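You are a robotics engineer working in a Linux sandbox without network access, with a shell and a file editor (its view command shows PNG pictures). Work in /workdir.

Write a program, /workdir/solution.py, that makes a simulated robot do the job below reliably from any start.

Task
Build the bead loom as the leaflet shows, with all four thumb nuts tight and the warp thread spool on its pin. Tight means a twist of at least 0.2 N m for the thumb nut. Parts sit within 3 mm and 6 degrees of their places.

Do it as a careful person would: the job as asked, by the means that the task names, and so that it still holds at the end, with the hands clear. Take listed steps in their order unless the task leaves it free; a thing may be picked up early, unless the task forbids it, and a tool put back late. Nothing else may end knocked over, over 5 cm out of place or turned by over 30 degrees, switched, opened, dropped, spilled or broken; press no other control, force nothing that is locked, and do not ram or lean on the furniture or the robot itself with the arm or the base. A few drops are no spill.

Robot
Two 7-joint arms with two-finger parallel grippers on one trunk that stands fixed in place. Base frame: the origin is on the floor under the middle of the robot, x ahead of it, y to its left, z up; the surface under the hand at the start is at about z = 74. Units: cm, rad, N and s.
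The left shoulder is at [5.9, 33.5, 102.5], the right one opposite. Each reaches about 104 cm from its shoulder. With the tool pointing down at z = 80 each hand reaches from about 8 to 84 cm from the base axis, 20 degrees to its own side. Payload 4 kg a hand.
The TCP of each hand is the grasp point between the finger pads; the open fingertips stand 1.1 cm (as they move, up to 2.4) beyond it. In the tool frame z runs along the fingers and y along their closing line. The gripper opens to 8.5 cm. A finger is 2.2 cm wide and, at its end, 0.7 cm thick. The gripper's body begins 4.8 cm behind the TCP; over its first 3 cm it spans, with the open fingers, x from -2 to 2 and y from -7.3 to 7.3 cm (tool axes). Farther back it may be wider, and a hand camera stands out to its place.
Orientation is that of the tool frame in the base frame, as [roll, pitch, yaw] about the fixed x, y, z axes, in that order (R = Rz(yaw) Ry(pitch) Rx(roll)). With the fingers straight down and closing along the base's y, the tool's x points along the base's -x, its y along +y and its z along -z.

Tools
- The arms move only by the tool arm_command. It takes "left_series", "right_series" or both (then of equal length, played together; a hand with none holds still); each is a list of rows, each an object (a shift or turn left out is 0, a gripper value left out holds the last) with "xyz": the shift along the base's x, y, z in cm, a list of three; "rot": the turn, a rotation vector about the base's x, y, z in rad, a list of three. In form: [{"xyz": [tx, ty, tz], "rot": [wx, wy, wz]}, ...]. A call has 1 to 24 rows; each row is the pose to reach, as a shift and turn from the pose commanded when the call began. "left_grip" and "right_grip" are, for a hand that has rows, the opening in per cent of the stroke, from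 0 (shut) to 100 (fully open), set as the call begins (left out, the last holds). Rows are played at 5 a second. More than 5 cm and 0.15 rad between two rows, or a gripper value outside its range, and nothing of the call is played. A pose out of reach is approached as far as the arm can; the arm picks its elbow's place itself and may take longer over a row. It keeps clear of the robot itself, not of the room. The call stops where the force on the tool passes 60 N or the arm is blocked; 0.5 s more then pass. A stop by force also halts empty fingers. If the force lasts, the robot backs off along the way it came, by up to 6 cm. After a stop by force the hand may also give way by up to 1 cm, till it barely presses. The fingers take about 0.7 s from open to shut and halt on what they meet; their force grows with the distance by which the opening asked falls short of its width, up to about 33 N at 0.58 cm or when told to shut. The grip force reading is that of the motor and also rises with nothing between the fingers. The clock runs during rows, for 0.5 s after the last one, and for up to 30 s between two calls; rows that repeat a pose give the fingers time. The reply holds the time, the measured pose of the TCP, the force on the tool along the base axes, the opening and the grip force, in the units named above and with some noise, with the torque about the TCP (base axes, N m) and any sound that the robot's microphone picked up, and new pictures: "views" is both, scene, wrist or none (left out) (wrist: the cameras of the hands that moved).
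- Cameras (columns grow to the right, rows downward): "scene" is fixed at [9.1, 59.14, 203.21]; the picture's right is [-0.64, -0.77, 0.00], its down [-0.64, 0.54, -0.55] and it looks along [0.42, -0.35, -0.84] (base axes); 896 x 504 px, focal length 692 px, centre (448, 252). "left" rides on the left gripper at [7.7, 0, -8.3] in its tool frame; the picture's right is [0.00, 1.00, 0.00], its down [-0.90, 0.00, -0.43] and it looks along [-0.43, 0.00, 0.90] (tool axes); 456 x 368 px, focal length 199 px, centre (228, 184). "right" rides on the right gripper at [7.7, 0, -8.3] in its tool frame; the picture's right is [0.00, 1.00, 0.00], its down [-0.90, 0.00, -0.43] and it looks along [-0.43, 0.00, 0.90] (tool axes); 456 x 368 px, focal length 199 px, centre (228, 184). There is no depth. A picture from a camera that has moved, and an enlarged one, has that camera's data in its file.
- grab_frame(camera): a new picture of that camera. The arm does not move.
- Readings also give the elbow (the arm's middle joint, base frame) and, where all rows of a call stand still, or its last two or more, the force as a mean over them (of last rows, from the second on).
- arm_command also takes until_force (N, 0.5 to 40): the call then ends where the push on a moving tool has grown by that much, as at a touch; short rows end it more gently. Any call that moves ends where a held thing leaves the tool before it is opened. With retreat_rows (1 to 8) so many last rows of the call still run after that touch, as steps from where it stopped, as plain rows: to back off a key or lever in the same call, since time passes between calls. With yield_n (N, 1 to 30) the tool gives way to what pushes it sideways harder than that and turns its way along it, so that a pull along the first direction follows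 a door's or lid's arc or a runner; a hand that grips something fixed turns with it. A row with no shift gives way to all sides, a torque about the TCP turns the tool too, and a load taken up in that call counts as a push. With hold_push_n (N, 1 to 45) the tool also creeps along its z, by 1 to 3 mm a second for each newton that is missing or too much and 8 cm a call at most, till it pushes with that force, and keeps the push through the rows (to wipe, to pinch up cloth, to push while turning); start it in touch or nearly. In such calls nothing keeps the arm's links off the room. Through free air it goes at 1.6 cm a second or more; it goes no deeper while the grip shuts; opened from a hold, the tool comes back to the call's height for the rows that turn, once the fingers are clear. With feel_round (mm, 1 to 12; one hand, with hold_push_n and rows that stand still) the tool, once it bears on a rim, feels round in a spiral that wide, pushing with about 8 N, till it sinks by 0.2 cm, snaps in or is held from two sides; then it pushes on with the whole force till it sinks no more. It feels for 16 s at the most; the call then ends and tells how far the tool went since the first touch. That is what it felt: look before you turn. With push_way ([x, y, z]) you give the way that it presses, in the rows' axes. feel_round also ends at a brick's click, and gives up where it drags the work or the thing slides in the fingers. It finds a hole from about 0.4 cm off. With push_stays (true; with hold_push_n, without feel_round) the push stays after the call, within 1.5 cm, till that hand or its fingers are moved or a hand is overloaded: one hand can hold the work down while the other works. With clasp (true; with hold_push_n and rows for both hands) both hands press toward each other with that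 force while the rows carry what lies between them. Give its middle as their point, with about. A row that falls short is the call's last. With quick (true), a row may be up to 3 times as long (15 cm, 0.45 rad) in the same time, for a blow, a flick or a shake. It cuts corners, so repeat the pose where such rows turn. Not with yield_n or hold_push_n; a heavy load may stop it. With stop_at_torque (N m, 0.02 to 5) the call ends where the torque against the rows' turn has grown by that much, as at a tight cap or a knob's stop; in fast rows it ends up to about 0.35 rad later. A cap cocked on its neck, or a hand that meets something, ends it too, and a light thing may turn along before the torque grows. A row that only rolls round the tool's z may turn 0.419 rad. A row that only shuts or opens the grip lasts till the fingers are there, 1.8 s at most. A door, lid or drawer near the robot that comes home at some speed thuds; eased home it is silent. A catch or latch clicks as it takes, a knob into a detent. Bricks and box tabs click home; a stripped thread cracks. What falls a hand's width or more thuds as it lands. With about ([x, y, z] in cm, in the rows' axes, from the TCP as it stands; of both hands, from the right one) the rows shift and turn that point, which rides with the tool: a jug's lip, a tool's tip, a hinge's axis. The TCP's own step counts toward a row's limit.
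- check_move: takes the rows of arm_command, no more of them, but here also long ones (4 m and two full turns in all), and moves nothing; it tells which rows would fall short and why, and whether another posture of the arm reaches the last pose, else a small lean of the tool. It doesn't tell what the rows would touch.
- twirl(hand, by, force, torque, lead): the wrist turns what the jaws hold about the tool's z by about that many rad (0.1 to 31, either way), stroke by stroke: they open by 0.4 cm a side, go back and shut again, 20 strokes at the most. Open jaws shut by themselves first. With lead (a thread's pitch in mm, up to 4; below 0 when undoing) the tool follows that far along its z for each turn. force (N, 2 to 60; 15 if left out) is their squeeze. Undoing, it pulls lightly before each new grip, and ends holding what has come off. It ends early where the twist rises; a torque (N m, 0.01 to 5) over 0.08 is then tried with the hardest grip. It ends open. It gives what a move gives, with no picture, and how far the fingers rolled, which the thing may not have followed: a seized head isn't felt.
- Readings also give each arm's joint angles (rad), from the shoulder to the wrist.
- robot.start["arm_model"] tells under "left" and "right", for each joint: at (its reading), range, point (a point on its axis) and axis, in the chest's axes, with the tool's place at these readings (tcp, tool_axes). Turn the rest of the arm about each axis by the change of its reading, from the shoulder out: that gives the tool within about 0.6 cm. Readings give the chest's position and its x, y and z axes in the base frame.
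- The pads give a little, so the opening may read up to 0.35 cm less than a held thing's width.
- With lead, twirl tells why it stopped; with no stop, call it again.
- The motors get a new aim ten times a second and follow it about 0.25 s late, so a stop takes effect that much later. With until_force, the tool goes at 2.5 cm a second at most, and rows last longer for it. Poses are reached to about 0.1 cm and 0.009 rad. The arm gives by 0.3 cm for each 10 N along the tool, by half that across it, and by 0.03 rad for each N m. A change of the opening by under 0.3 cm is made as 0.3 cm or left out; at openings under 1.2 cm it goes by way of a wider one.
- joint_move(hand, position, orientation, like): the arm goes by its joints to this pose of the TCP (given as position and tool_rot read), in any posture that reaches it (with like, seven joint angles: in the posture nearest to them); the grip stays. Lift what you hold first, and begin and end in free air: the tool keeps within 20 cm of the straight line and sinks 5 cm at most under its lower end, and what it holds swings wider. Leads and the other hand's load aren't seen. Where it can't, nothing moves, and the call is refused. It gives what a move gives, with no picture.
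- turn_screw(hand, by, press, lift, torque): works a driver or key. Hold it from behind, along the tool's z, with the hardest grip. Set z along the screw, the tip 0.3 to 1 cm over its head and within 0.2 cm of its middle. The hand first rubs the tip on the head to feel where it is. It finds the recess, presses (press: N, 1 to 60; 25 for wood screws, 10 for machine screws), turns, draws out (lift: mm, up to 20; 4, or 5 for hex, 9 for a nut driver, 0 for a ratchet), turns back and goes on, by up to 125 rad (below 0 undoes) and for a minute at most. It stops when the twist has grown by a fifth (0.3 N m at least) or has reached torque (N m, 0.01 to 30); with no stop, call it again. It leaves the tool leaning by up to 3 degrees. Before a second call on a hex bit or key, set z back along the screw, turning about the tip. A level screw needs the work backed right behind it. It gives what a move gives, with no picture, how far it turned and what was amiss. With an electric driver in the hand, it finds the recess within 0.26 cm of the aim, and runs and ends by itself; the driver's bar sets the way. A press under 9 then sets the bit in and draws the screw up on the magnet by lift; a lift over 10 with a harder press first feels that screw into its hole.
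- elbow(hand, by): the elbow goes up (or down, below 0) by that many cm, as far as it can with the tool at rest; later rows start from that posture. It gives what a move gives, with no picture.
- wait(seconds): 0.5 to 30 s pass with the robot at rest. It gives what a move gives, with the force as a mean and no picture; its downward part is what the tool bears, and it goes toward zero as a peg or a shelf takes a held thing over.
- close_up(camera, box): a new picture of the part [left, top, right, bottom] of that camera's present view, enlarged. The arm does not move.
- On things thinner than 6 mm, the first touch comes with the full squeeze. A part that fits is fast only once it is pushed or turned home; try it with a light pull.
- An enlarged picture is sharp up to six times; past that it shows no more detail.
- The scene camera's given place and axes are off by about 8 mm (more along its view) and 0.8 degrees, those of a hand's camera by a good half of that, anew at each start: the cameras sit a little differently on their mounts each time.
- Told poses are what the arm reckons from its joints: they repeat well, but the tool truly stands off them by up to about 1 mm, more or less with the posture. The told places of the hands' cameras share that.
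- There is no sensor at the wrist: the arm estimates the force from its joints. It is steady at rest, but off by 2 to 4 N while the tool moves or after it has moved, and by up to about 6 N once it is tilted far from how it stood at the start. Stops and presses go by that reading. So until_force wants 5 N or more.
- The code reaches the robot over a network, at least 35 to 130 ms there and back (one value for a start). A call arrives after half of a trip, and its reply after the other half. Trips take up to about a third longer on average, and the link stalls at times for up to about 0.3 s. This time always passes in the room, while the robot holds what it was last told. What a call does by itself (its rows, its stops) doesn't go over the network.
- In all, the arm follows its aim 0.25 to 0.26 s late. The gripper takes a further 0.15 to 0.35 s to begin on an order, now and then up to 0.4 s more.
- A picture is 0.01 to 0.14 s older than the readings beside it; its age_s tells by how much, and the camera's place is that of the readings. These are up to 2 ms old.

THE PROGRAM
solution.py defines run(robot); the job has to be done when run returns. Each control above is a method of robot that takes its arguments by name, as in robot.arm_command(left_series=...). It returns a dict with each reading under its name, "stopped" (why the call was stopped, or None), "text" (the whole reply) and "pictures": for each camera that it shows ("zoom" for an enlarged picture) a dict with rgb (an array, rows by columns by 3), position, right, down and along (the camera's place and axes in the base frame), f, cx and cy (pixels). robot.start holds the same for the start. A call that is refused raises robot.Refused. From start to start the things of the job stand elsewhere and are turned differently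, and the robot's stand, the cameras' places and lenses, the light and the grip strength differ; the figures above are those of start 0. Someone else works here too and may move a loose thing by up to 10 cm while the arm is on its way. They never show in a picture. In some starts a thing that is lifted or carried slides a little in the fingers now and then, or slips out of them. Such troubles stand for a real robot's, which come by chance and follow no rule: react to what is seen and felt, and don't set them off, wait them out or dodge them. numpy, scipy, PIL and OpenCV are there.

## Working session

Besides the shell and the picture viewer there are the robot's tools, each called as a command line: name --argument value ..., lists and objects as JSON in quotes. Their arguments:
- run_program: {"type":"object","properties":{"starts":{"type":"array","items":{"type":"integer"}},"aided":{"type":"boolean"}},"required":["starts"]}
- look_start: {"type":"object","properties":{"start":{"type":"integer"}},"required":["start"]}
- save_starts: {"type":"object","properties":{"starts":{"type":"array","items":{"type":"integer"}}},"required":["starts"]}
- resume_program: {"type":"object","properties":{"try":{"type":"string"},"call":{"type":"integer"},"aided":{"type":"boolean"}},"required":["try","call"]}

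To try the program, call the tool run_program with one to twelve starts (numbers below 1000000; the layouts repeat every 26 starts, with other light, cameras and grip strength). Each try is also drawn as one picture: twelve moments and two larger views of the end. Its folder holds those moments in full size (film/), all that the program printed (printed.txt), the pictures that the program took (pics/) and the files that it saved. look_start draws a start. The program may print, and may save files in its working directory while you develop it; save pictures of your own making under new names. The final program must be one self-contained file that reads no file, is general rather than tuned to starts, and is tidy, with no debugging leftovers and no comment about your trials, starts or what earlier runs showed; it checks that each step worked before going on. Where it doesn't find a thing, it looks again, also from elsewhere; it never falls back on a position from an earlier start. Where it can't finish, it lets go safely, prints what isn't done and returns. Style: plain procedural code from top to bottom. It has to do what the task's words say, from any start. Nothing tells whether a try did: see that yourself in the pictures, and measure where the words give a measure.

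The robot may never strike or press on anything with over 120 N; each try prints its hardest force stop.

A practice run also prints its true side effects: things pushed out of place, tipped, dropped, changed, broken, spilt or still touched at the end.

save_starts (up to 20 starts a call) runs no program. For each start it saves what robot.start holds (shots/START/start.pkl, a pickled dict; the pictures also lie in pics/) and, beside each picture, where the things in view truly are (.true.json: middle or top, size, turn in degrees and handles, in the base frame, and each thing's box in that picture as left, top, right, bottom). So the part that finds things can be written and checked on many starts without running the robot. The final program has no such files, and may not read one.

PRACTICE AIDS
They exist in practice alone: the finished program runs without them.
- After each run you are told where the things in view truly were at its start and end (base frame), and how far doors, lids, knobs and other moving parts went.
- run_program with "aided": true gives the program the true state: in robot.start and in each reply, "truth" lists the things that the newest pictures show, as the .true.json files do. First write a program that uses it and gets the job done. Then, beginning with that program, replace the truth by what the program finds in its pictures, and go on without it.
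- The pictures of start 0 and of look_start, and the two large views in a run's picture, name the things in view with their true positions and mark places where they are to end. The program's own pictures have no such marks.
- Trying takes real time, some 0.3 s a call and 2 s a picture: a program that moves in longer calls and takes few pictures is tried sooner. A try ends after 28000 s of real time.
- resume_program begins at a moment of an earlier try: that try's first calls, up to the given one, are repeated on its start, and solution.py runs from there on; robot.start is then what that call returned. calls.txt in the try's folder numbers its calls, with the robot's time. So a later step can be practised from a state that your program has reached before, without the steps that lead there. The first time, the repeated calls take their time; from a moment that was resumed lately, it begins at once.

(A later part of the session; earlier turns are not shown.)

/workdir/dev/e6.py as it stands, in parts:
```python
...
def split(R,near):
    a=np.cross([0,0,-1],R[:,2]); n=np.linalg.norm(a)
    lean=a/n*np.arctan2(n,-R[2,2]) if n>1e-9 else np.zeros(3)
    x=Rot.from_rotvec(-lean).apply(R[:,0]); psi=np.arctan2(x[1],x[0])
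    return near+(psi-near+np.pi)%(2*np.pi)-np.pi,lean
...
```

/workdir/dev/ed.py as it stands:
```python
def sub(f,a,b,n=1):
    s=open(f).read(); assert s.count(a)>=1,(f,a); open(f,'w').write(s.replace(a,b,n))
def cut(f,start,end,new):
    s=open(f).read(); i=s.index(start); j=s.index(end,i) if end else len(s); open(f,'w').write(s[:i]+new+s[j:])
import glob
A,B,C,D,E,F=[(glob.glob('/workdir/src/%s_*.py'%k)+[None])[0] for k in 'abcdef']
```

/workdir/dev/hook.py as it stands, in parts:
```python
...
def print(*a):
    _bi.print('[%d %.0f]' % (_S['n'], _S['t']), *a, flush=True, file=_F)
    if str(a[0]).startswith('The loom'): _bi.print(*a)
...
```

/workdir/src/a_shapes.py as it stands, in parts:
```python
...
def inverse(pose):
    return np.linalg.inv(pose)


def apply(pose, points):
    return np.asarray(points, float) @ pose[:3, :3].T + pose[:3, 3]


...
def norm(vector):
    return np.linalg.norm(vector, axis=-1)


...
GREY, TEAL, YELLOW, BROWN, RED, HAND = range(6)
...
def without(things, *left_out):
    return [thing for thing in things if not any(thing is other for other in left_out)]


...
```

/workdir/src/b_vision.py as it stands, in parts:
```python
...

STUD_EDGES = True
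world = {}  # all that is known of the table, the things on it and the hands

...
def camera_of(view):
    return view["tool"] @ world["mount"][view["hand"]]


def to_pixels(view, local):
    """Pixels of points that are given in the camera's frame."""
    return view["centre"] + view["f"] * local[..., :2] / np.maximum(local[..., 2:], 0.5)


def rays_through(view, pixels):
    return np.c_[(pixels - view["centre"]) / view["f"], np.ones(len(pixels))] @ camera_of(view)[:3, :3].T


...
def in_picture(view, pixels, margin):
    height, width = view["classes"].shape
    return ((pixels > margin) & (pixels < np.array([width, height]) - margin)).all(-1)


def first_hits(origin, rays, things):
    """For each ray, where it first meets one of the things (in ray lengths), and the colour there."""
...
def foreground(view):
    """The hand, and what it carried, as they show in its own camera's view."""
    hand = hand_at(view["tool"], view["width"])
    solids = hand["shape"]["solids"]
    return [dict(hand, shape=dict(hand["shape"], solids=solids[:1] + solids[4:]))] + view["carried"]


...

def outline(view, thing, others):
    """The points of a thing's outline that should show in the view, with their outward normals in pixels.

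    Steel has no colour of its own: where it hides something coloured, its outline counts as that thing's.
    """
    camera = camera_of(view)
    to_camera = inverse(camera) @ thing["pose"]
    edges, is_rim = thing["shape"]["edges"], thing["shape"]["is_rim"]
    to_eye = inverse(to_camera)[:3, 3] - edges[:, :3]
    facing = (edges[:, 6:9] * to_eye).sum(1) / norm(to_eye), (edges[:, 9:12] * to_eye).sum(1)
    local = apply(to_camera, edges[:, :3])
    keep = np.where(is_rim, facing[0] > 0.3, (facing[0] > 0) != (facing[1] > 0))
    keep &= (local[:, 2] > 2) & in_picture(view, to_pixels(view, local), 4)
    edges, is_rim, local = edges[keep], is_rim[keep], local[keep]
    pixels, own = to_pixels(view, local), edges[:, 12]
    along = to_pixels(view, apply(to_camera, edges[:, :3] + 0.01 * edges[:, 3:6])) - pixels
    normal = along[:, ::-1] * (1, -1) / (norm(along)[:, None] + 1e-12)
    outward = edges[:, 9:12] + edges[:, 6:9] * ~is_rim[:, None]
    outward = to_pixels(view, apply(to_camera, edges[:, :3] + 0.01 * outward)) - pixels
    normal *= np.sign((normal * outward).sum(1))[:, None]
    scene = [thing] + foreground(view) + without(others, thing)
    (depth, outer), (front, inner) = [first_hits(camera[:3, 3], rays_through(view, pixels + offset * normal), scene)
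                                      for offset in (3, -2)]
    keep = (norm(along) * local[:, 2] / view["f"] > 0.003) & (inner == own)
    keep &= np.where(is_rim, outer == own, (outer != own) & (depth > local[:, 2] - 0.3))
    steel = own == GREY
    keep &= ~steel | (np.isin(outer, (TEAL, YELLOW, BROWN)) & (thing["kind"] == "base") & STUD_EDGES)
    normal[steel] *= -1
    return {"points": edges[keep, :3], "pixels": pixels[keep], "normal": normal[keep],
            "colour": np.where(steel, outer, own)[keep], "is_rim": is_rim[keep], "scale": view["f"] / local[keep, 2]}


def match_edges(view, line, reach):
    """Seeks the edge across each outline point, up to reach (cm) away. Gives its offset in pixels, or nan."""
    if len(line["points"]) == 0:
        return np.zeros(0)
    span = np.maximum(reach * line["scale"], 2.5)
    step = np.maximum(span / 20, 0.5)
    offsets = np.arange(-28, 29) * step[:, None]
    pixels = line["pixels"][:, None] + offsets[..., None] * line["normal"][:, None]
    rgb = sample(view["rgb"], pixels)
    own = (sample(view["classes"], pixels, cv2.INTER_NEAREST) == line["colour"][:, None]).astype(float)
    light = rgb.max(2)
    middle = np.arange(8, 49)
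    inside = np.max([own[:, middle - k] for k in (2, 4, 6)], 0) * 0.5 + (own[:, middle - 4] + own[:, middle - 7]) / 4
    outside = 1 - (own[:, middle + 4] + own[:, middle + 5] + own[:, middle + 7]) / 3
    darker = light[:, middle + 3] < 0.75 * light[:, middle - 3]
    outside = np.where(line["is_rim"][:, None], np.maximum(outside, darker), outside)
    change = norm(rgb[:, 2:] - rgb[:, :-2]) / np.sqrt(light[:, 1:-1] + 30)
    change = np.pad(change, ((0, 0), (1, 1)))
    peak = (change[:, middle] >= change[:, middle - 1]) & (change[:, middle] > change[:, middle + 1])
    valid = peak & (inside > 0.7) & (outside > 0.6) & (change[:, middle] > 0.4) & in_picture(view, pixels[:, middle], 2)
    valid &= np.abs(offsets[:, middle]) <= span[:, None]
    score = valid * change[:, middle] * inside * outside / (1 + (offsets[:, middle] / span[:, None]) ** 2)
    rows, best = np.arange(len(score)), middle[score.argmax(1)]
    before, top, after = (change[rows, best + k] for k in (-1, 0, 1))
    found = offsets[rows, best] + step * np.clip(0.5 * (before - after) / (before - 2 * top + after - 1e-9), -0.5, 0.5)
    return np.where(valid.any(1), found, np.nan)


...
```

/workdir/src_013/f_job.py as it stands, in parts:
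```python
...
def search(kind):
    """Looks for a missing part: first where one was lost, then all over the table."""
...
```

```bash
cd /workdir && python3 - <<'EOF'
exec(open('dev/ed.py').read())
cut(B,'def outline(','def match_edges(','''def outline(view, thing, others):
    """The points of a thing's outline that should show in the view, with their outward normals in pixels."""
    camera = camera_of(view)
    to_camera = inverse(camera) @ thing["pose"]
    edges, is_rim = thing["shape"]["edges"], thing["shape"]["is_rim"]
    to_eye = inverse(to_camera)[:3, 3] - edges[:, :3]
    facing = (edges[:, 6:9] * to_eye).sum(1) / norm(to_eye), (edges[:, 9:12] * to_eye).sum(1)
    local = apply(to_camera, edges[:, :3])
    keep = np.where(is_rim, facing[0] > 0.3, (facing[0] > 0) != (facing[1] > 0))
    keep &= (edges[:, 12] != GREY) & (local[:, 2] > 2) & in_picture(view, to_pixels(view, local), 4)
    edges, is_rim, local = edges[keep], is_rim[keep], local[keep]
    pixels, own = to_pixels(view, local), edges[:, 12]
    along = to_pixels(view, apply(to_camera, edges[:, :3] + 0.01 * edges[:, 3:6])) - pixels
    normal = along[:, ::-1] * (1, -1) / (norm(along)[:, None] + 1e-12)
    outward = edges[:, 9:12] + edges[:, 6:9] * ~is_rim[:, None]
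    outward = to_pixels(view, apply(to_camera, edges[:, :3] + 0.01 * outward)) - pixels
    normal *= np.sign((normal * outward).sum(1))[:, None]
    scene = [thing] + foreground(view) + without(others, thing)
    depth, outer = first_hits(camera[:3, 3], rays_through(view, pixels + 3 * normal), scene)
    inner = first_hits(camera[:3, 3], rays_through(view, pixels - 2 * normal), scene)[1]
    keep = (norm(along) * local[:, 2] / view["f"] > 0.003) & (inner == own)
    keep &= np.where(is_rim, outer == own, (outer != own) & (depth > local[:, 2] - 0.3))
    return {"points": edges[keep, :3], "pixels": pixels[keep], "normal": normal[keep], "colour": own[keep],
            "is_rim": is_rim[keep], "scale": view["f"] / local[keep, 2]}


''')
sub(B,'STUD_EDGES = True\n','')
EOF
grep -v "held 0\|notches\|miss \[" runs/013_start27/log.txt | sed -n '40,130p' | cut -c1-200
```

```text
[101 243]    grip right roller 2.36 [ 0.067 -0.027 -0.023] [ 0.005 -0.    -0.003]
[108 255] fit roller left cost 1.80 [ 75.    -17.     75.269] -> [63.704 25.205] 4.2 3.4
[112 265]    seen roller 0.98 [ 74.973 -16.993  75.269] [-0.027  0.007  0.   ]
[116 275]    grip left roller 2.56 [0.004 0.038 0.019] [-0.    -0.003 -0.   ]
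[117 277]    stopped left [ 74.329 -16.571  87.098] stopped in row 4 (left hand): the held thing left the tool; the commanded pose is now the measured one
[117 277] Trying again: the roller has slipped out of the fingers.
[126 299]    loom False score 0.95 [-0.008 -0.033] 0.0013 [0.017 0.022]
[126 299]    found roller [ 82.049 -21.552  75.269] 0.98
[126 299] fit roller left cost 2.25 [ 82.049 -21.552  75.269] -> [63.72  25.196] 4.2 3.4
[130 312]    seen roller 0.98 [ 81.93  -21.641  75.269] [-0.119 -0.089  0.   ]
[134 322]    grip left roller 2.4 [ 0.064 -0.003 -0.077] [-0.002  0.001 -0.002]
[139 331]    loom False score 0.93 [-0.149  0.146] -0.0015 [0.034 0.015]
[141 333]    loom False score 0.46 [-0.018  0.003] -0.0001 [0.027 0.015]
[144 338]    pushed 0 left -0.09 [0.055 0.009] [-0.9  0.1 -1.6]
[148 343]    loom False score 0.79 [-0.014 -0.008] -0.0015 [0.023 0.036]
[148 343]    seated 0.86 [-0.042 -0.053 -0.05 ] [ 0.     0.004 -0.002]
[148 343] fit roller right cost 1.80 [77.488 -1.693 75.269] -> [62.15   0.064] 4.2 3.4
[152 351]    seen roller 0.97 [77.448 -1.728 75.269] [-0.04  -0.034 -0.   ]
[156 361]    grip right roller 2.4 [ 0.012 -0.005 -0.036] [0.001 0.004 0.001]
[161 369]    loom False score 0.94 [ 0.217 -0.119] 0.0044 [0.024 0.015]
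[163 372]    loom False score 0.92 [-0.005  0.002] -0.0001 [0.017 0.015]
[166 376]    pushed 0 left -0.01 [0.065 0.007] [ 0.5 -1.2  6.9]
[170 382]    loom False score 0.61 [ 0.013 -0.023] -0.0008 [0.026 0.062]
[170 382]    seated 0.85 [ 0.107  0.03  -0.013] [-0.001 -0.007 -0.002]
[170 382] fit bridge right cost 1.80 [ 60.776 -18.478  75.675] -> [63.536 21.946] 3.2 2.4
[173 386]    seen bridge 0.98 [ 60.785 -18.506  75.675] [ 0.01  -0.028  0.   ]
[177 396]    grip right bridge 1.4 [-0.031 -0.013 -0.038] [ 0.002 -0.001 -0.001]
[182 404]    loom False score 0.91 [-0.044  0.012] -0.0010 [0.029 0.019]
[184 406]    loom False score 0.54 [0.003 0.001] 0.0001 [0.021 0.019]
[187 411]    pushed 0 left 0.02 [0.006 0.019] [1.2 0.5 3.5]
[191 415]    loom False score 0.74 [-0.004  0.014] 0.0008 [0.026 0.055]
[191 415]    seated 0.88 [ 0.037  0.032 -0.113] [ 0.002 -0.002  0.009]
[191 415] fit bridge right cost 0.45 [ 74.836 -37.687  75.675] -> [62.497  3.531] 3.2 2.4
[194 421]    second look 0.5422126610651395
[198 429]    seen bridge 0.75 [ 74.789 -37.574  75.675] [-0.047  0.114  0.   ]
[202 441]    grip right bridge 1.4 [ 0.042 -0.007  0.042] [-0.    -0.004 -0.002]
[207 448]    loom False score 0.92 [ 0.041 -0.05 ] 0.0005 [0.016 0.01 ]
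[209 450]    loom False score 0.93 [ 0.005 -0.007] -0.0002 [0.013 0.008]
[212 455]    pushed 0 left -0.02 [ 0.067 -0.014] [ 0.4 -0.5  6.5]
[216 459]    loom False score 0.94 [-0.004  0.004] 0.0001 [0.023 0.013]
[216 459]    seated 0.78 [ 0.042  0.001 -0.042] [-0.008 -0.001  0.006]
[216 459] fit rail left cost 0.00 [68.456 33.767 74.6  ] -> [67.551 12.511] 3.4000000000000004 2.6
[220 466]    seen rail 0.99 [68.352 33.716 74.6  ] [-0.104 -0.051 -0.   ]
[224 475]    grip left rail 1.59 [ 0.039 -0.023 -0.022] [ 0.002 -0.002  0.001]
[229 485]    loom False score 0.69 [-0.043  0.105] 0.0040 [0.018 0.028]
[231 486]    loom False score 0.35 [ 0.    -0.009] -0.0013 [0.017 0.018]
[231 486] Trying again: the base isn't where it was.
[238 502] fit rail left cost 0.00 [67.  33.  74.6] -> [67.445 12.491] 3.4000000000000004 2.6
[241 505]    seen rail 0.99 [66.981 32.992 74.6  ] [-0.019 -0.008 -0.   ]
[245 514]    grip left rail 1.59 [-0.011  0.003 -0.002] [ 0.    -0.005  0.003]
[250 522]    loom False score 0.60 [-0.023  0.003] -0.0000 [0.017 0.023]
[252 524]    loom False score 0.30 [-0.    -0.002] -0.0010 [0.017 0.016]
[252 524] Trying again: the base isn't where it was.
[256 533]    stopped left [66.989 33.    79.59 ] stopped in row 4 (left hand): the held thing left the tool; the commanded pose is now the measured one
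[257 536] the rail has slipped out of the fingers
[265 551]    loom False score 0.30 [ 0.043 -0.027] -0.0054 [0.017 0.015]
[265 551]    loom True score 0.45 [-5.659  0.009] 3.1359 [0.017 0.021]
[265 551]    found rail [67.066 33.062 74.6  ] 0.99
[265 551] fit rail left cost 0.00 [67.066 33.062 74.6  ] -> [58.158  7.3  ] 3.4000000000000004 2.6
[268 562]    seen rail 0.99 [67.081 33.029 74.6  ] [ 0.016 -0.033  0.   ]
[272 570]    grip left rail 1.59 [0.009 0.019 0.018] [ 0.001 -0.002 -0.002]
[277 580]    loom False score 0.80 [0.051 0.04 ] 0.0001 [0.026 0.029]
[279 581]    loom False score 0.40 [-0.002  0.012] -0.0006 [0.025 0.019]
[279 581]    loom True score 0.88 [-5.542 -0.003] -3.1406 [0.016 0.028]
[282 592]    pushed 0 left 2.01 [0.049 0.023] [ 0.5  0.  -1.9]
[284 599]    pushed 0.2 left 2.01 [ 0.069 -0.047] [ 0.1  0.8 -1.8]
[286 606]    pushed 0.35 left 0.12 [-0.021  0.103] [ 0.4  2.3 -0.7]
[290 611]    loom False score 0.85 [0.312 0.078] 0.0011 [0.048 0.015]
[290 611]    seated 0.98 [ 0.017 -0.039  0.163] [ 0.    -0.     0.005]
[290 611] fit rail left cost 0.00 [65.701 38.516 74.6  ] -> [58.444 13.087] 3.4000000000000004 2.6
[293 615]    seen rail 0.99 [65.667 38.511 74.6  ] [-0.034 -0.005 -0.   ]
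[297 624]    grip left rail 1.59 [-0.007  0.051 -0.022] [ 0.006 -0.    -0.004]
[302 632]    loom False score 0.92 [-0.166 -0.085] -0.0014 [0.018 0.022]
[304 634]    loom False score 0.45 [-0.     0.016] 0.0005 [0.018 0.016]
[307 639]    pushed 0 left 0.01 [ 0.056 -0.009] [-1.9 -0.1  2.7]
[311 644]    loom False score 0.87 [ 0.    -0.033] -0.0013 [2.    0.015]
[311 644]    seated 0.98 [0.019 0.036 0.076] [-0.    -0.001 -0.   ]
[311 644] fit nut left cost 0.00 [49.344 13.118 74.8  ] -> [67.777 16.911] 4.35 3.55
[314 648]    seen nut 0.86 [49.31  13.071 74.8  ] [-0.035 -0.048 -0.   ]
[318 657]    grip left nut 2.56 [ 0.032 -0.006 -0.024] [-0.004 -0.     0.001]
[323 666]    loom False score 0.40 [0.104 0.122] 0.0009 [0.013 0.063]
[325 667]    loom False score 0.45 [-0.001  0.019] -0.0001 [0.01  0.049]
[328 672]    touched 0.56 [-0.033  0.005]
[329 676]    rolled 0.51 [ 0.107 -0.155] -0.13 [-0.7 -1.5  5.5]
[330 680]    rolled 0.46 [-0.063 -0.135] -2.37 [-5.1  0.4  2.6]
[331 682]    pull 0.46 [-2.1 -0.7 -0.6]
[332 683]    pull 0.46 [-0.6 -2.6 -5.5]
[333 684]    pull 0.46 [-2.2 -2.  -0.7]
[333 684]    pull test -0.15
[334 744]    twirl [67.62 17.01 84.19] None ['fingers rolled: 13.09', 'strokes: 5'] [0.01, -0.06, -0.09] [-0.5, -1.1, -2.7] -2.90
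[335 816]    twirl [67.68 16.99 84.05] None ['fingers rolled: 15.533', 'strokes: 6'] [-0.12, -0.11, 0.09] [-0.9, -0.5, -2.3] -2.75
```

```bash
cd /workdir && grep -v "notches" runs/013_start43/log.txt | sed -n '30,90p' | cut -c1-200; grep -n -B12 -A6 "didn't close" runs/013_start42/log.txt | cut -c1-200 | head -60
```

```text
[69 191]    held 0.86 0.92 [ 0.143 -0.485] -0.027 [0.089 0.091 0.014] w 1.58
[69 191]    loom False score 0.87 [ 0.114 -0.089] -0.0010 [0.101 0.021]
[71 194]    miss [0.029 0.025] [-0.003  0.003 -0.001]
[72 199]    pushed 0 left 0.74 [-0.001  0.015] [ 0.6 -0.8  1.1]
[74 205]    pushed 0.2 left 0.73 [0.009 0.015] [-0.8 -1.6  1.6]
[76 212]    pushed 0.35 left 0.72 [0.019 0.005] [-1.3 -0.9  1.3]
[78 218]    pushed 0.35 left 0.71 [0.029 0.015] [-0.9 -1.3  1.9]
[81 223]    held 0.87 0.94 [ 0.163 -0.444] -0.034 [0.086 0.088 0.013] w 1.58
[81 223]    loom False score 0.77 [-0.004 -0.04 ] -0.0012 [0.096 0.02 ]
[83 226]    miss [0.037 0.038] [ 0.     0.001 -0.004]
[84 231]    pushed 0 left 0.69 [-0.003  0.008] [-0.5 -1.2  1.2]
[86 237]    pushed 0.2 left 0.68 [0.007 0.018] [ 0.5 -1.5  0.7]
[88 244]    pushed 0.35 left 0.67 [-0.023 -0.022] [-0.3 -0.2  1. ]
[90 251]    pushed 0.35 left 0.64 [0.047 0.018] [-0.7  0.3  0.5]
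[91 254] Trying again: the side doesn't go in.
[94 259]    held 0.61 0.67 [ 0.048 -0.506] -0.021 [0.089 0.091 0.014] w 1.58
[98 266] fit side left cost 0.45 [75. 43. 76.] -> [71.777 15.501] 3.4000000000000004 2.6
[101 270]    seen side 0.93 [75.1   43.046 76.   ] [0.1   0.046 0.   ]
[105 278]    grip left side 1.58 [ 0.     0.007 -0.037] [-0.001  0.002  0.001]
[108 285]    held 0.91 0.94 [0.039 0.142] -0.015 [0.077 0.078 0.012] w 1.58
[110 287]    held 0.89 0.91 [0.019 0.113] -0.013 [0.084 0.085 0.013] w 1.58
[110 287]    loom False score 0.93 [ 0.144 -0.156] -0.0060 [0.02  0.019]
[112 289]    held 0.93 0.93 [-0.004  0.093] -0.009 [0.082 0.083 0.013] w 1.58
[112 289]    loom False score 0.93 [-0.003  0.014] 0.0006 [0.02  0.014]
[114 291]    miss [ 0.017 -0.04 ] [ 0.004  0.    -0.001]
[115 297]    pushed 0 left -0.01 [ 0.007 -0.05 ] [-0.5 -0.3  1.8]
[119 302]    loom False score 0.75 [-0.08   0.027] 0.0018 [0.041 0.012]
[119 302]    seated 0.98 [0.087 0.083 0.294] [-0.003 -0.015 -0.001]
[123 309]    loom False score 0.86 [0.011 0.006] -0.0000 [0.016 0.007]
[123 309]    seated 0.98 [0.139 0.187 0.47 ] [ 0.031 -0.021 -0.001]
[123 309]    NOT SEATED
[123 309] fit side left cost 0.00 [62.773 60.016 76.   ] -> [62.997 14.099] 3.4000000000000004 2.6
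[126 314]    seen side 0.96 [62.754 59.957 76.   ] [-0.019 -0.059  0.   ]
[130 322]    grip left side 1.58 [ 0.055  0.036 -0.022] [-0.004  0.002 -0.   ]
[133 329]    held 0.70 0.71 [0.023 0.07 ] -0.004 [0.083 0.071 0.01 ] w 1.58
[135 331]    held 0.67 0.71 [0.234 0.251] -0.026 [0.108 0.09  0.012] w 1.58
[135 331]    loom False score 0.94 [ 0.071 -0.009] -0.0025 [0.018 0.026]
[137 333]    held 0.70 0.77 [0.039 0.084] -0.005 [0.082 0.07  0.01 ] w 1.58
[137 333]    loom False score 0.46 [-0.001 -0.01 ] 0.0001 [0.018 0.017]
[139 335]    miss [-0.032  0.023] [0.001 0.    0.001]
[140 340]    pushed 0 left -0.01 [ 0.038 -0.027] [-0.9 -0.2  5.8]
[144 346]    loom False score 0.53 [-0.119 -0.012] 0.0013 [0.048 0.014]
[144 346]    seated 0.96 [0.109 0.083 0.313] [ 0.006  0.003 -0.   ]
[148 354]    loom False score 0.67 [0.048 0.027] -0.0004 [0.02  0.009]
[148 354]    seated 0.95 [0.129 0.269 0.492] [ 0.057 -0.015 -0.   ]
[148 354]    NOT SEATED
[148 354] fit roller right cost 0.90 [ 63.932 -19.606  75.269] -> [69.471  2.503] 4.2 3.4
[152 361]    seen roller 0.95 [ 63.872 -19.62   75.269] [-0.06  -0.014 -0.   ]
[156 370]    grip right roller 2.41 [-0.015  0.026 -0.017] [ 0.002 -0.    -0.003]
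[159 376]    held 0.90 0.88 [-0.123 -0.005] -0.038 [0.03  0.066 0.03 ] w 2.41
[161 377]    held 0.90 0.91 [-0.108 -0.032] -0.017 [0.031 0.067 0.034] w 2.41
[161 377]    loom False score 0.96 [-0.012  0.142] 0.0022 [0.018 0.011]
[163 380]    held 0.90 0.88 [-0.109 -0.02 ] -0.020 [0.028 0.064 0.029] w 2.41
[163 380]    loom False score 0.96 [-0.012 -0.007] -0.0005 [0.016 0.009]
[165 382]    miss [0.059 0.02 ] [ 0.003 -0.002 -0.004]
[166 384]    pushed 0 left -0.04 [0.019 0.03 ] [-0.6 -0.7  2.4]
[170 389]    loom False score 0.91 [ 0.034 -0.015] -0.0008 [0.027 0.014]
[170 389]    seated 0.92 [ 0.084 -0.087  0.005] [-0.001 -0.015 -0.002]
[170 389] fit roller right cost 2.25 [ 80.286 -13.482  75.269] -> [65.279 27.16 ] 4.2 3.4
[173 394]    seen roller 0.98 [ 80.194 -13.464  75.269] [-0.092  0.018 -0.   ]
[177 404]    grip right roller 2.41 [0.019 0.01  0.004] [0.002 0.    0.001]
96-[175 371]    loom False score 0.92 [ 0.027 -0.044] -0.0015 [0.016 0.01 ]
97-[175 371]    notches [array([-9.221,  4.568]), array([-9.187, -4.562])]
98-[177 373]    held 0.57 0.62 [0.345 0.469] 0.029 [0.075 0.137 0.032] w 1.41
99-[177 373]    loom False score 0.93 [-0.019  0.002] 0.0006 [0.014 0.008]
100-[177 373]    notches [array([-9.213,  4.578]), array([-9.176, -4.549])]
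101-[179 375]    miss [-0.033 -0.009] [ 0.002  0.    -0.005]
102-[180 377]    pushed 0 left -0.06 [0.037 0.021] [ 0.3 -0.9  3.4]
103-[184 382]    loom False score 0.92 [-0.009  0.004] -0.0001 [0.023 0.012]
104-[184 382]    seated 0.82 [0.079 0.084 0.164] [0.003 0.009 0.009]
105-[184 382] fit rail left cost 0.45 [63.64  24.507 74.6  ] -> [63.849 -2.753] 3.4000000000000004 2.6
106-[188 390]    seen rail 0.99 [63.66  24.322 74.6  ] [ 0.02  -0.185 -0.   ]
107-[192 398]    grip left rail 0.0 [-0.008 -0.018 -0.028] [ 0.001 -0.001 -0.004]
108:[193 400] Trying again: the fingers didn't close on the rail.
109-[194 402] fit rail left cost 0.45 [63.66  24.322 74.6  ] -> [63.849 -2.753] 3.4000000000000004 2.6
110-[197 405]    second look 0.0
111-[201 414]    gone rail [63.66  24.322 74.6  ] 0.0 0.0
112-[201 414]    seen rail 0.00 [63.66  24.322 74.6  ] [0. 0. 0.]
113-[201 414] Trying again: the rail isn't where it was.
114-[208 430]    loom False score 0.93 [ 0.126 -0.013] 0.0016 [0.017 0.018]
```

```bash
cd /workdir && cat > /tmp/h.py <<'EOF'
import re,glob,numpy as np,sys
np.set_printoptions(precision=2,suppress=True,linewidth=200)
R={}
for f in sorted(glob.glob('/workdir/runs/%s_start*/log.txt'%sys.argv[1])):
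    kind=None; H=[]
    for l in open(f):
        m=re.search(r'grip (\w+) (\w+)',l)
        if m: kind=m[2]; H=[]; n=l.split()[0]
        m=re.search(r'held ([\d.]+) ([\d.]+) \[(.*?)\] (\S+) \[(.*?)\] w (\S+)',l)
        if m: H.append([float(m[1]),float(m[2]),*map(float,m[3].split()),float(m[4]),float(m[6])])
        if 'SLID' in l: H[-1][1]+=10
        m=re.search(r'(pushed 0 left|touched) (\S+)',l)
        if m and H:
            left=float(m[2]); R.setdefault(kind,[]).append((left,np.array(H)))
            base=0.55 if kind=='nut' else 0
            if abs(left-base)>0.2 or any(h[1]>5 for h in H): print(f.split('/')[-2],n,kind,'left',left,*np.array(H))
            H=[]
for k,v in R.items():
    base=0.55 if k=='nut' else 0
    a=np.vstack([h for left,h in v if abs(left-base)<=0.2 and h[:,1].max()<5])
    print(k,len(a),'mean',a.mean(0),'sd',a.std(0),'min',a.min(0),'max',a.max(0),'dmax %.2f'%(a[:,1]-a[:,0]).max())
EOF
python3 /tmp/h.py 013
```

```text
013_start27 [272 rail left 2.01 [ 0.92  0.93 -0.    0.1  -0.    1.59] [ 0.88  0.88 -0.03  0.06  0.    1.59] [ 0.91  0.91 -0.01  0.08  0.    1.59]
013_start29 [215 rail left 1.11 [ 0.98  0.98  0.01  0.02 -0.    1.6 ] [ 0.97  0.97  0.15  0.22 -0.03  1.6 ] [ 0.97  0.97  0.14  0.2  -0.03  1.6 ]
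013_start29 [278 nut left 0.79 [ 0.85  0.91  0.16  0.09 -0.02  2.55] [ 0.89  0.91  0.18  0.1  -0.07  2.55] [ 0.92  0.91  0.11  0.03 -0.04  2.55]
013_start31 [50 side left 6.04 [ 0.86  0.86  0.17  0.24 -0.04  1.6 ] [ 0.87  0.87  0.24  0.32 -0.05  1.6 ] [ 0.88  0.88  0.26  0.33 -0.05  1.6 ]
013_start31 [79 side left 6.03 [ 0.81  0.81  0.19  0.28 -0.04  1.6 ] [ 0.86  0.88  0.24  0.34 -0.05  1.6 ] [ 0.83  0.85  0.26  0.36 -0.05  1.6 ]
013_start31 [224 rail left 2.04 [ 0.95  0.95 -0.02 -0.04  0.01  1.6 ] [ 0.98  0.98 -0.02 -0.03  0.01  1.6 ] [ 0.98  0.98 -0.01 -0.01  0.    1.6 ]
013_start31 [360 nut left 0.92 [ 0.64 10.91 -0.06  0.18 -0.04  2.55] [ 0.77  0.74  0.15  0.14 -0.05  2.55] [ 0.65  0.77  0.11  0.14 -0.02  2.55]
013_start35 [186 rail left 0.93 [ 0.96  0.96  0.04  0.05 -0.    1.59] [ 0.97  0.97  0.05  0.05 -0.    1.59] [ 0.97  0.97  0.05  0.06 -0.    1.59]
013_start36 [217 rail left 0.92 [0.98 0.98 0.07 0.11 0.01 1.61] [ 0.98  0.97  0.01  0.14 -0.01  1.61] [ 0.98  0.97  0.01  0.13 -0.01  1.61]
013_start40 [50 side left 4.62 [ 0.93  0.91  0.01  0.08 -0.    1.6 ] [ 0.94  0.94 -0.01  0.07 -0.    1.6 ] [ 0.89  0.89  0.48  0.51 -0.06  1.6 ]
013_start40 [78 side left 5.93 [ 0.84  0.86  0.17  0.17 -0.02  1.6 ] [ 0.78  0.79  0.37  0.35 -0.04  1.6 ] [ 0.79  0.78  0.36  0.34 -0.04  1.6 ]
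013_start40 [191 rail left 0.73 [ 0.94  0.95  0.01 -0.08 -0.    1.6 ] [ 0.97  0.97  0.   -0.08 -0.    1.6 ] [ 0.97  0.97  0.   -0.09 -0.    1.6 ]
013_start42 [75 side left 5.95 [ 0.86  0.88  0.27  0.4  -0.02  1.59] [ 0.86  0.86  0.64  0.74 -0.06  1.59] [ 0.85  0.87  0.35  0.47 -0.03  1.59]
013_start42 [145 bridge left -0.0 [ 0.62  0.65 -0.04  0.03  0.03  1.41] [ 0.64  0.63 -0.04  0.03  0.03  1.41] [ 0.54 10.69 -0.    0.07  0.03  1.41]
013_start43 [50 side left 6.53 [ 0.87  0.94  0.09 -0.34 -0.02  1.58] [ 0.83  0.91  0.14 -0.3  -0.03  1.58] [ 0.87  0.94  0.15 -0.28 -0.03  1.58]
013_start43 [50 side left 0.74 [ 0.86  0.92  0.14 -0.48 -0.03  1.58]
013_start43 [50 side left 0.69 [ 0.87  0.94  0.16 -0.44 -0.03  1.58]
side 53 mean [ 0.86  0.88  0.14  0.18 -0.02  1.6 ] sd [0.08 0.08 0.13 0.16 0.02 0.01] min [ 0.67  0.71 -0.04 -0.12 -0.09  1.58] max [0.96 0.98 0.45 0.51 0.   1.61] dmax 0.07
roller 66 mean [ 0.9   0.91 -0.01  0.01  0.01  2.38] sd [0.05 0.04 0.07 0.07 0.02 0.02] min [ 0.75  0.75 -0.14 -0.16 -0.05  2.35] max [0.96 0.97 0.12 0.19 0.04 2.41] dmax 0.09
bridge 63 mean [ 0.64  0.67 -0.01  0.09  0.02  1.4 ] sd [0.13 0.12 0.13 0.12 0.04 0.  ] min [ 0.36  0.39 -0.16 -0.07 -0.04  1.4 ] max [0.87 0.91 0.63 0.52 0.09 1.41] dmax 0.14
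rail 21 mean [ 0.96  0.96  0.04  0.09 -0.01  1.6 ] sd [0.01 0.02 0.06 0.12 0.01 0.01] min [ 0.93  0.91 -0.04 -0.14 -0.05  1.58] max [0.98 0.98 0.2  0.44 0.01 1.61] dmax 0.01
nut 45 mean [ 0.89  0.9   0.06  0.03 -0.05  2.56] sd [0.03 0.03 0.07 0.08 0.02 0.02] min [ 0.77  0.78 -0.05 -0.12 -0.08  2.55] max [ 0.93  0.93  0.24  0.22 -0.    2.6 ] dmax 0.05
spool 9 mean [ 0.79  0.83 -0.01 -0.02 -0.04  3.12] sd [0.04 0.03 0.02 0.09 0.01 0.08] min [ 0.73  0.76 -0.05 -0.15 -0.05  3.  ] max [ 0.86  0.88  0.01  0.07 -0.03  3.2 ] dmax 0.06
```

```bash
cd /workdir && grep -h "twirl" runs/013_start36/log.txt | head -14 | cut -c1-260; echo; grep -h "twirl" runs/013_start{31,35,40}/log.txt | cut -c1-230 | head -42; grep -h "pull test" runs/013_start*/log.txt | awk '{print $NF}' | tr '\n' ' '
```

```text
[371 810]    twirl [70.32  6.21 83.94] None ['fingers rolled: 15.882', 'strokes: 6'] [-0.02, 0.19, 0.01] [0.7, -0.9, -1.9] -2.73
[372 882]    twirl [70.38  6.23 83.7 ] None ['fingers rolled: 15.708', 'strokes: 6'] [0.05, 0.12, 0.03] [0.9, -1.0, 0.0] -2.76
[373 954]    twirl [70.37  6.24 83.64] it turns too hard, or the strokes slip, at about 0.22 N m ['fingers rolled: 7.714', 'strokes: 7', 'stopped: it turns too hard, or the strokes slip, at about 0.22 N m'] [0.2, 0.37, -0.04] [2.2, -1.3, -0.6] -1.78
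[374 1017]    twirl [70.37  6.29 83.52] None ['fingers rolled: 8.517', 'strokes: 5'] [-0.03, 0.14, 0.02] [0.4, -0.6, 0.9] -0.90
[375 1092]    twirl [70.38  6.26 83.43] the twist at the wrist rose to the torque asked for ['fingers rolled: 9.215', 'strokes: 8'] [-0.06, 0.48, 0.06] [3.0, -1.1, -0.7] -1.14
[379 1120]    twirl [70.38  6.18 83.38] None ['fingers rolled: 3.002', 'strokes: 3'] [-0.25, 0.17, 0.09] [0.8, 0.3, -1.4] -1.58
[380 1194]    twirl [70.24  6.25 83.41] None ['fingers rolled: 13.788', 'strokes: 5'] [-0.08, 0.54, 0.04] [3.1, 0.2, -1.4] -2.74

[288 640]    twirl [70.33  7.71 83.93] None ['fingers rolled: 16.057', 'strokes: 6'] [0.29, -0.18, -0.09] [-0.6, -1.0, -1.2] -2.84
[289 700]    twirl [70.35  7.72 83.71] None ['fingers rolled: 12.392', 'strokes: 5'] [0.01, -0.24, -0.01] [-1.0, 0.6, -1.4] -2.68
[290 776]    twirl [70.31  7.74 83.61] the twist at the wrist rose to the torque asked for ['fingers rolled: 7.54', 'strokes: 8'] [0.06, -0.2, 0.04] [-1.3, 0.5, -1.8] 1.60
[294 791]    twirl [70.22  7.61 83.59] None ['fingers rolled: 3.002', 'strokes: 2'] [0.21, -0.07, 0.1] [-0.6, -0.2, -2.0] -2.39
[295 814]    twirl [70.23  7.77 83.55] the twist at the wrist rose to the torque asked for ['fingers rolled: 0.436', 'strokes: 2'] [0.3, -0.3, -0.03] [-1.4, -0.9, -2.0] 0.07
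[299 851]    twirl [70.3  7.8 83.5] the twist at the wrist rose to the torque asked for ['fingers rolled: 2.601', 'strokes: 4'] [0.1, -0.26, 0.0] [-1.3, 0.3, -2.4] -0.75
[342 988]    twirl [69.54 16.79 84.19] None ['fingers rolled: 12.915', 'strokes: 5'] [0.25, -0.14, 0.08] [-0.2, -0.2, -1.7] -2.74
[343 1060]    twirl [69.58 16.78 84.03] None ['fingers rolled: 15.708', 'strokes: 6'] [0.4, -0.4, 0.17] [-1.7, -0.9, -1.2] -2.75
[344 1100]    twirl [69.62 16.84 83.96] the twist at the wrist rose to the torque asked for ['fingers rolled: 4.957', 'strokes: 4'] [0.26, -0.28, 0.1] [-0.5, -1.0, -1.6] -0.75
[348 1146]    twirl [69.64 16.79 83.98] the twist at the wrist rose to the torque asked for ['fingers rolled: 2.531', 'strokes: 5'] [0.18, -0.15, -0.02] [-0.4, -0.6, -1.4] -0.42
[376 1251]    twirl [61.25  7.14 83.91] None ['fingers rolled: 12.915', 'strokes: 5'] [0.15, -0.17, -0.06] [-0.6, -0.8, 0.5] -2.83
[377 1324]    twirl [61.27  7.11 83.62] None ['fingers rolled: 15.708', 'strokes: 6'] [0.02, 0.05, -0.06] [0.1, 0.6, 0.5] -2.85
[378 1397]    twirl [61.17  7.13 83.51] the twist at the wrist rose to the torque asked for ['fingers rolled: 7.365', 'strokes: 8'] [0.09, 0.0, -0.14] [0.4, -0.3, -1.0] 1.81
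[382 1413]    twirl [61.28  6.84 83.46] None ['fingers rolled: 3.002', 'strokes: 2'] [0.12, -0.05, -0.08] [-0.3, -0.2, -0.2] -2.10
[383 1427]    twirl [61.12  6.91 83.46] the twist at the wrist rose to the torque asked for ['fingers rolled: 0.506', 'strokes: 2'] [-0.12, -0.09, -0.15] [0.0, 1.0, 0.6] -2.62
[387 1450]    twirl [61.12  7.16 83.46] the twist at the wrist rose to the torque asked for ['fingers rolled: 0.297', 'strokes: 2'] [-0.11, -0.05, -0.19] [-0.2, 0.6, 0.5] -1.22
[433 1594]    twirl [60.52 16.15 84.03] None ['fingers rolled: 13.265', 'strokes: 5'] [0.2, -0.06, -0.04] [-0.3, -0.3, -1.2] -2.86
[434 1668]    twirl [60.47 16.16 83.89] None ['fingers rolled: 15.708', 'strokes: 6'] [0.03, -0.3, -0.06] [-0.9, 0.2, -1.7] -2.88
[435 1707]    twirl [60.43 16.18 83.85] the twist at the wrist rose to the torque asked for ['fingers rolled: 4.451', 'strokes: 4'] [-0.02, -0.15, -0.01] [-0.9, 1.2, -1.4] -0.66
[439 1744]    twirl [60.42 16.16 83.87] None ['fingers rolled: 3.002', 'strokes: 4'] [0.13, 0.09, -0.05] [0.6, 0.5, -1.9] -1.44
[440 1778]    twirl [60.45 16.19 83.94] the twist at the wrist rose to the torque asked for ['fingers rolled: 1.728', 'strokes: 4'] [0.22, -0.17, -0.03] [-0.7, -0.1, -1.7] -0.41
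[444 1814]    twirl [60.39 16.19 83.9 ] None ['fingers rolled: 3.002', 'strokes: 4'] [0.11, -0.03, 0.08] [0.0, 0.4, -0.9] -1.48
[445 1830]    twirl [60.42 16.17 83.91] the twist at the wrist rose to the torque asked for ['fingers rolled: 1.03', 'strokes: 2'] [-0.04, 0.12, 0.01] [0.5, 0.5, -1.4] -2.46
[449 1878]    twirl [60.35 16.13 83.91] None ['fingers rolled: 3.002', 'strokes: 5'] [-0.05, -0.2, 0.06] [-0.1, 1.1, -1.2] -1.72
[450 1893]    twirl [60.36 16.15 83.92] the twist at the wrist rose to the torque asked for ['fingers rolled: 0.75', 'strokes: 2'] [0.04, -0.02, -0.03] [0.2, 1.5, -1.0] -2.48
[454 1914]    twirl [60.39 16.16 84.  ] the twist at the wrist rose to the torque asked for ['fingers rolled: 0.035', 'strokes: 2'] [0.0, -0.04, -0.01] [-0.1, 1.0, -2.3] -1.10
[267 595]    twirl [58.34 10.51 84.  ] None ['fingers rolled: 12.915', 'strokes: 5'] [-0.13, -0.08, 0.17] [-1.3, 0.4, -0.2] -2.90
[268 654]    twirl [58.32 10.51 83.88] None ['fingers rolled: 12.566', 'strokes: 5'] [-0.17, -0.09, 0.15] [-0.7, 1.6, -0.6] -2.92
[269 717]    twirl [58.29 10.47 83.7 ] None ['fingers rolled: 8.203', 'strokes: 6'] [0.01, -0.19, 0.04] [-1.4, 0.2, 0.6] -1.10
[270 769]    twirl [58.31 10.56 83.67] the twist at the wrist rose to the torque asked for ['fingers rolled: 5.288', 'strokes: 6'] [-0.28, -0.03, 0.01] [0.2, 1.0, 0.1] -0.26
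[274 806]    twirl [58.39 10.54 83.67] None ['fingers rolled: 3.002', 'strokes: 4'] [-0.18, -0.1, -0.01] [-1.4, 0.1, -0.1] -1.40
[275 822]    twirl [58.39 10.59 83.68] the twist at the wrist rose to the torque asked for ['fingers rolled: 0.75', 'strokes: 2'] [-0.08, -0.29, 0.03] [-1.9, 0.3, -0.6] -1.26
[279 845]    twirl [58.33 10.58 83.65] the twist at the wrist rose to the torque asked for ['fingers rolled: 0.733', 'strokes: 2'] [-0.11, -0.12, 0.12] [-0.9, 0.4, -0.8] -0.56
[306 962]    twirl [58.4   1.61 84.13] None ['fingers rolled: 16.232', 'strokes: 6'] [0.08, -0.29, 0.04] [-2.0, -0.6, 0.0] -2.81
[307 1034]    twirl [58.39  1.58 84.03] None ['fingers rolled: 15.708', 'strokes: 6'] [-0.07, -0.35, 0.18] [-1.1, 0.1, -0.8] -2.81
[308 1067]    twirl [58.39  1.59 84.02] the twist at the wrist rose to the torque asked for ['fingers rolled: 1.606', 'strokes: 4'] [0.02, -0.09, 0.19] [-0.5, -0.2, -0.3] -1.60
[312 1113]    twirl [58.41  1.5  84.15] the twist at the wrist rose to the torque asked for ['fingers rolled: 2.531', 'strokes: 5'] [0.04, 0.02, 0.12] [-0.3, -1.1, 0.3] -0.64
[339 1218]    twirl [49.36 10.64 84.05] None ['fingers rolled: 13.439', 'strokes: 5'] [-0.31, -0.19, 0.12] [-0.9, 0.6, -1.2] -2.91
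[340 1290]    twirl [49.34 10.61 83.83] None ['fingers rolled: 15.708', 'strokes: 6'] [0.02, -0.12, 0.13] [-1.6, -0.8, -1.7] -2.91
[341 1330]    twirl [49.31 10.6  83.73] the twist at the wrist rose to the torque asked for ['fingers rolled: 4.014', 'strokes: 4'] [-0.03, 0.02, 0.18] [-0.6, -1.0, -1.2] -0.47
[345 1367]    twirl [49.28 10.56 83.64] None ['fingers rolled: 3.002', 'strokes: 4'] [-0.12, -0.12, 0.03] [-0.9, 0.9, -0.3] -1.48
[346 1396]    twirl [49.28 10.63 83.66] the twist at the wrist rose to the torque asked for ['fingers rolled: 2.321', 'strokes: 4'] [0.03, 0.03, 0.06] [-0.2, 0.1, -1.2] -0.80
-0.15 -0.16 -0.09 -0.14 -0.11 -0.18 -0.11 -0.16 -0.14 -0.19 -0.14 -0.16 -0.11 -0.13 -0.14 -0.18 -0.23 
```

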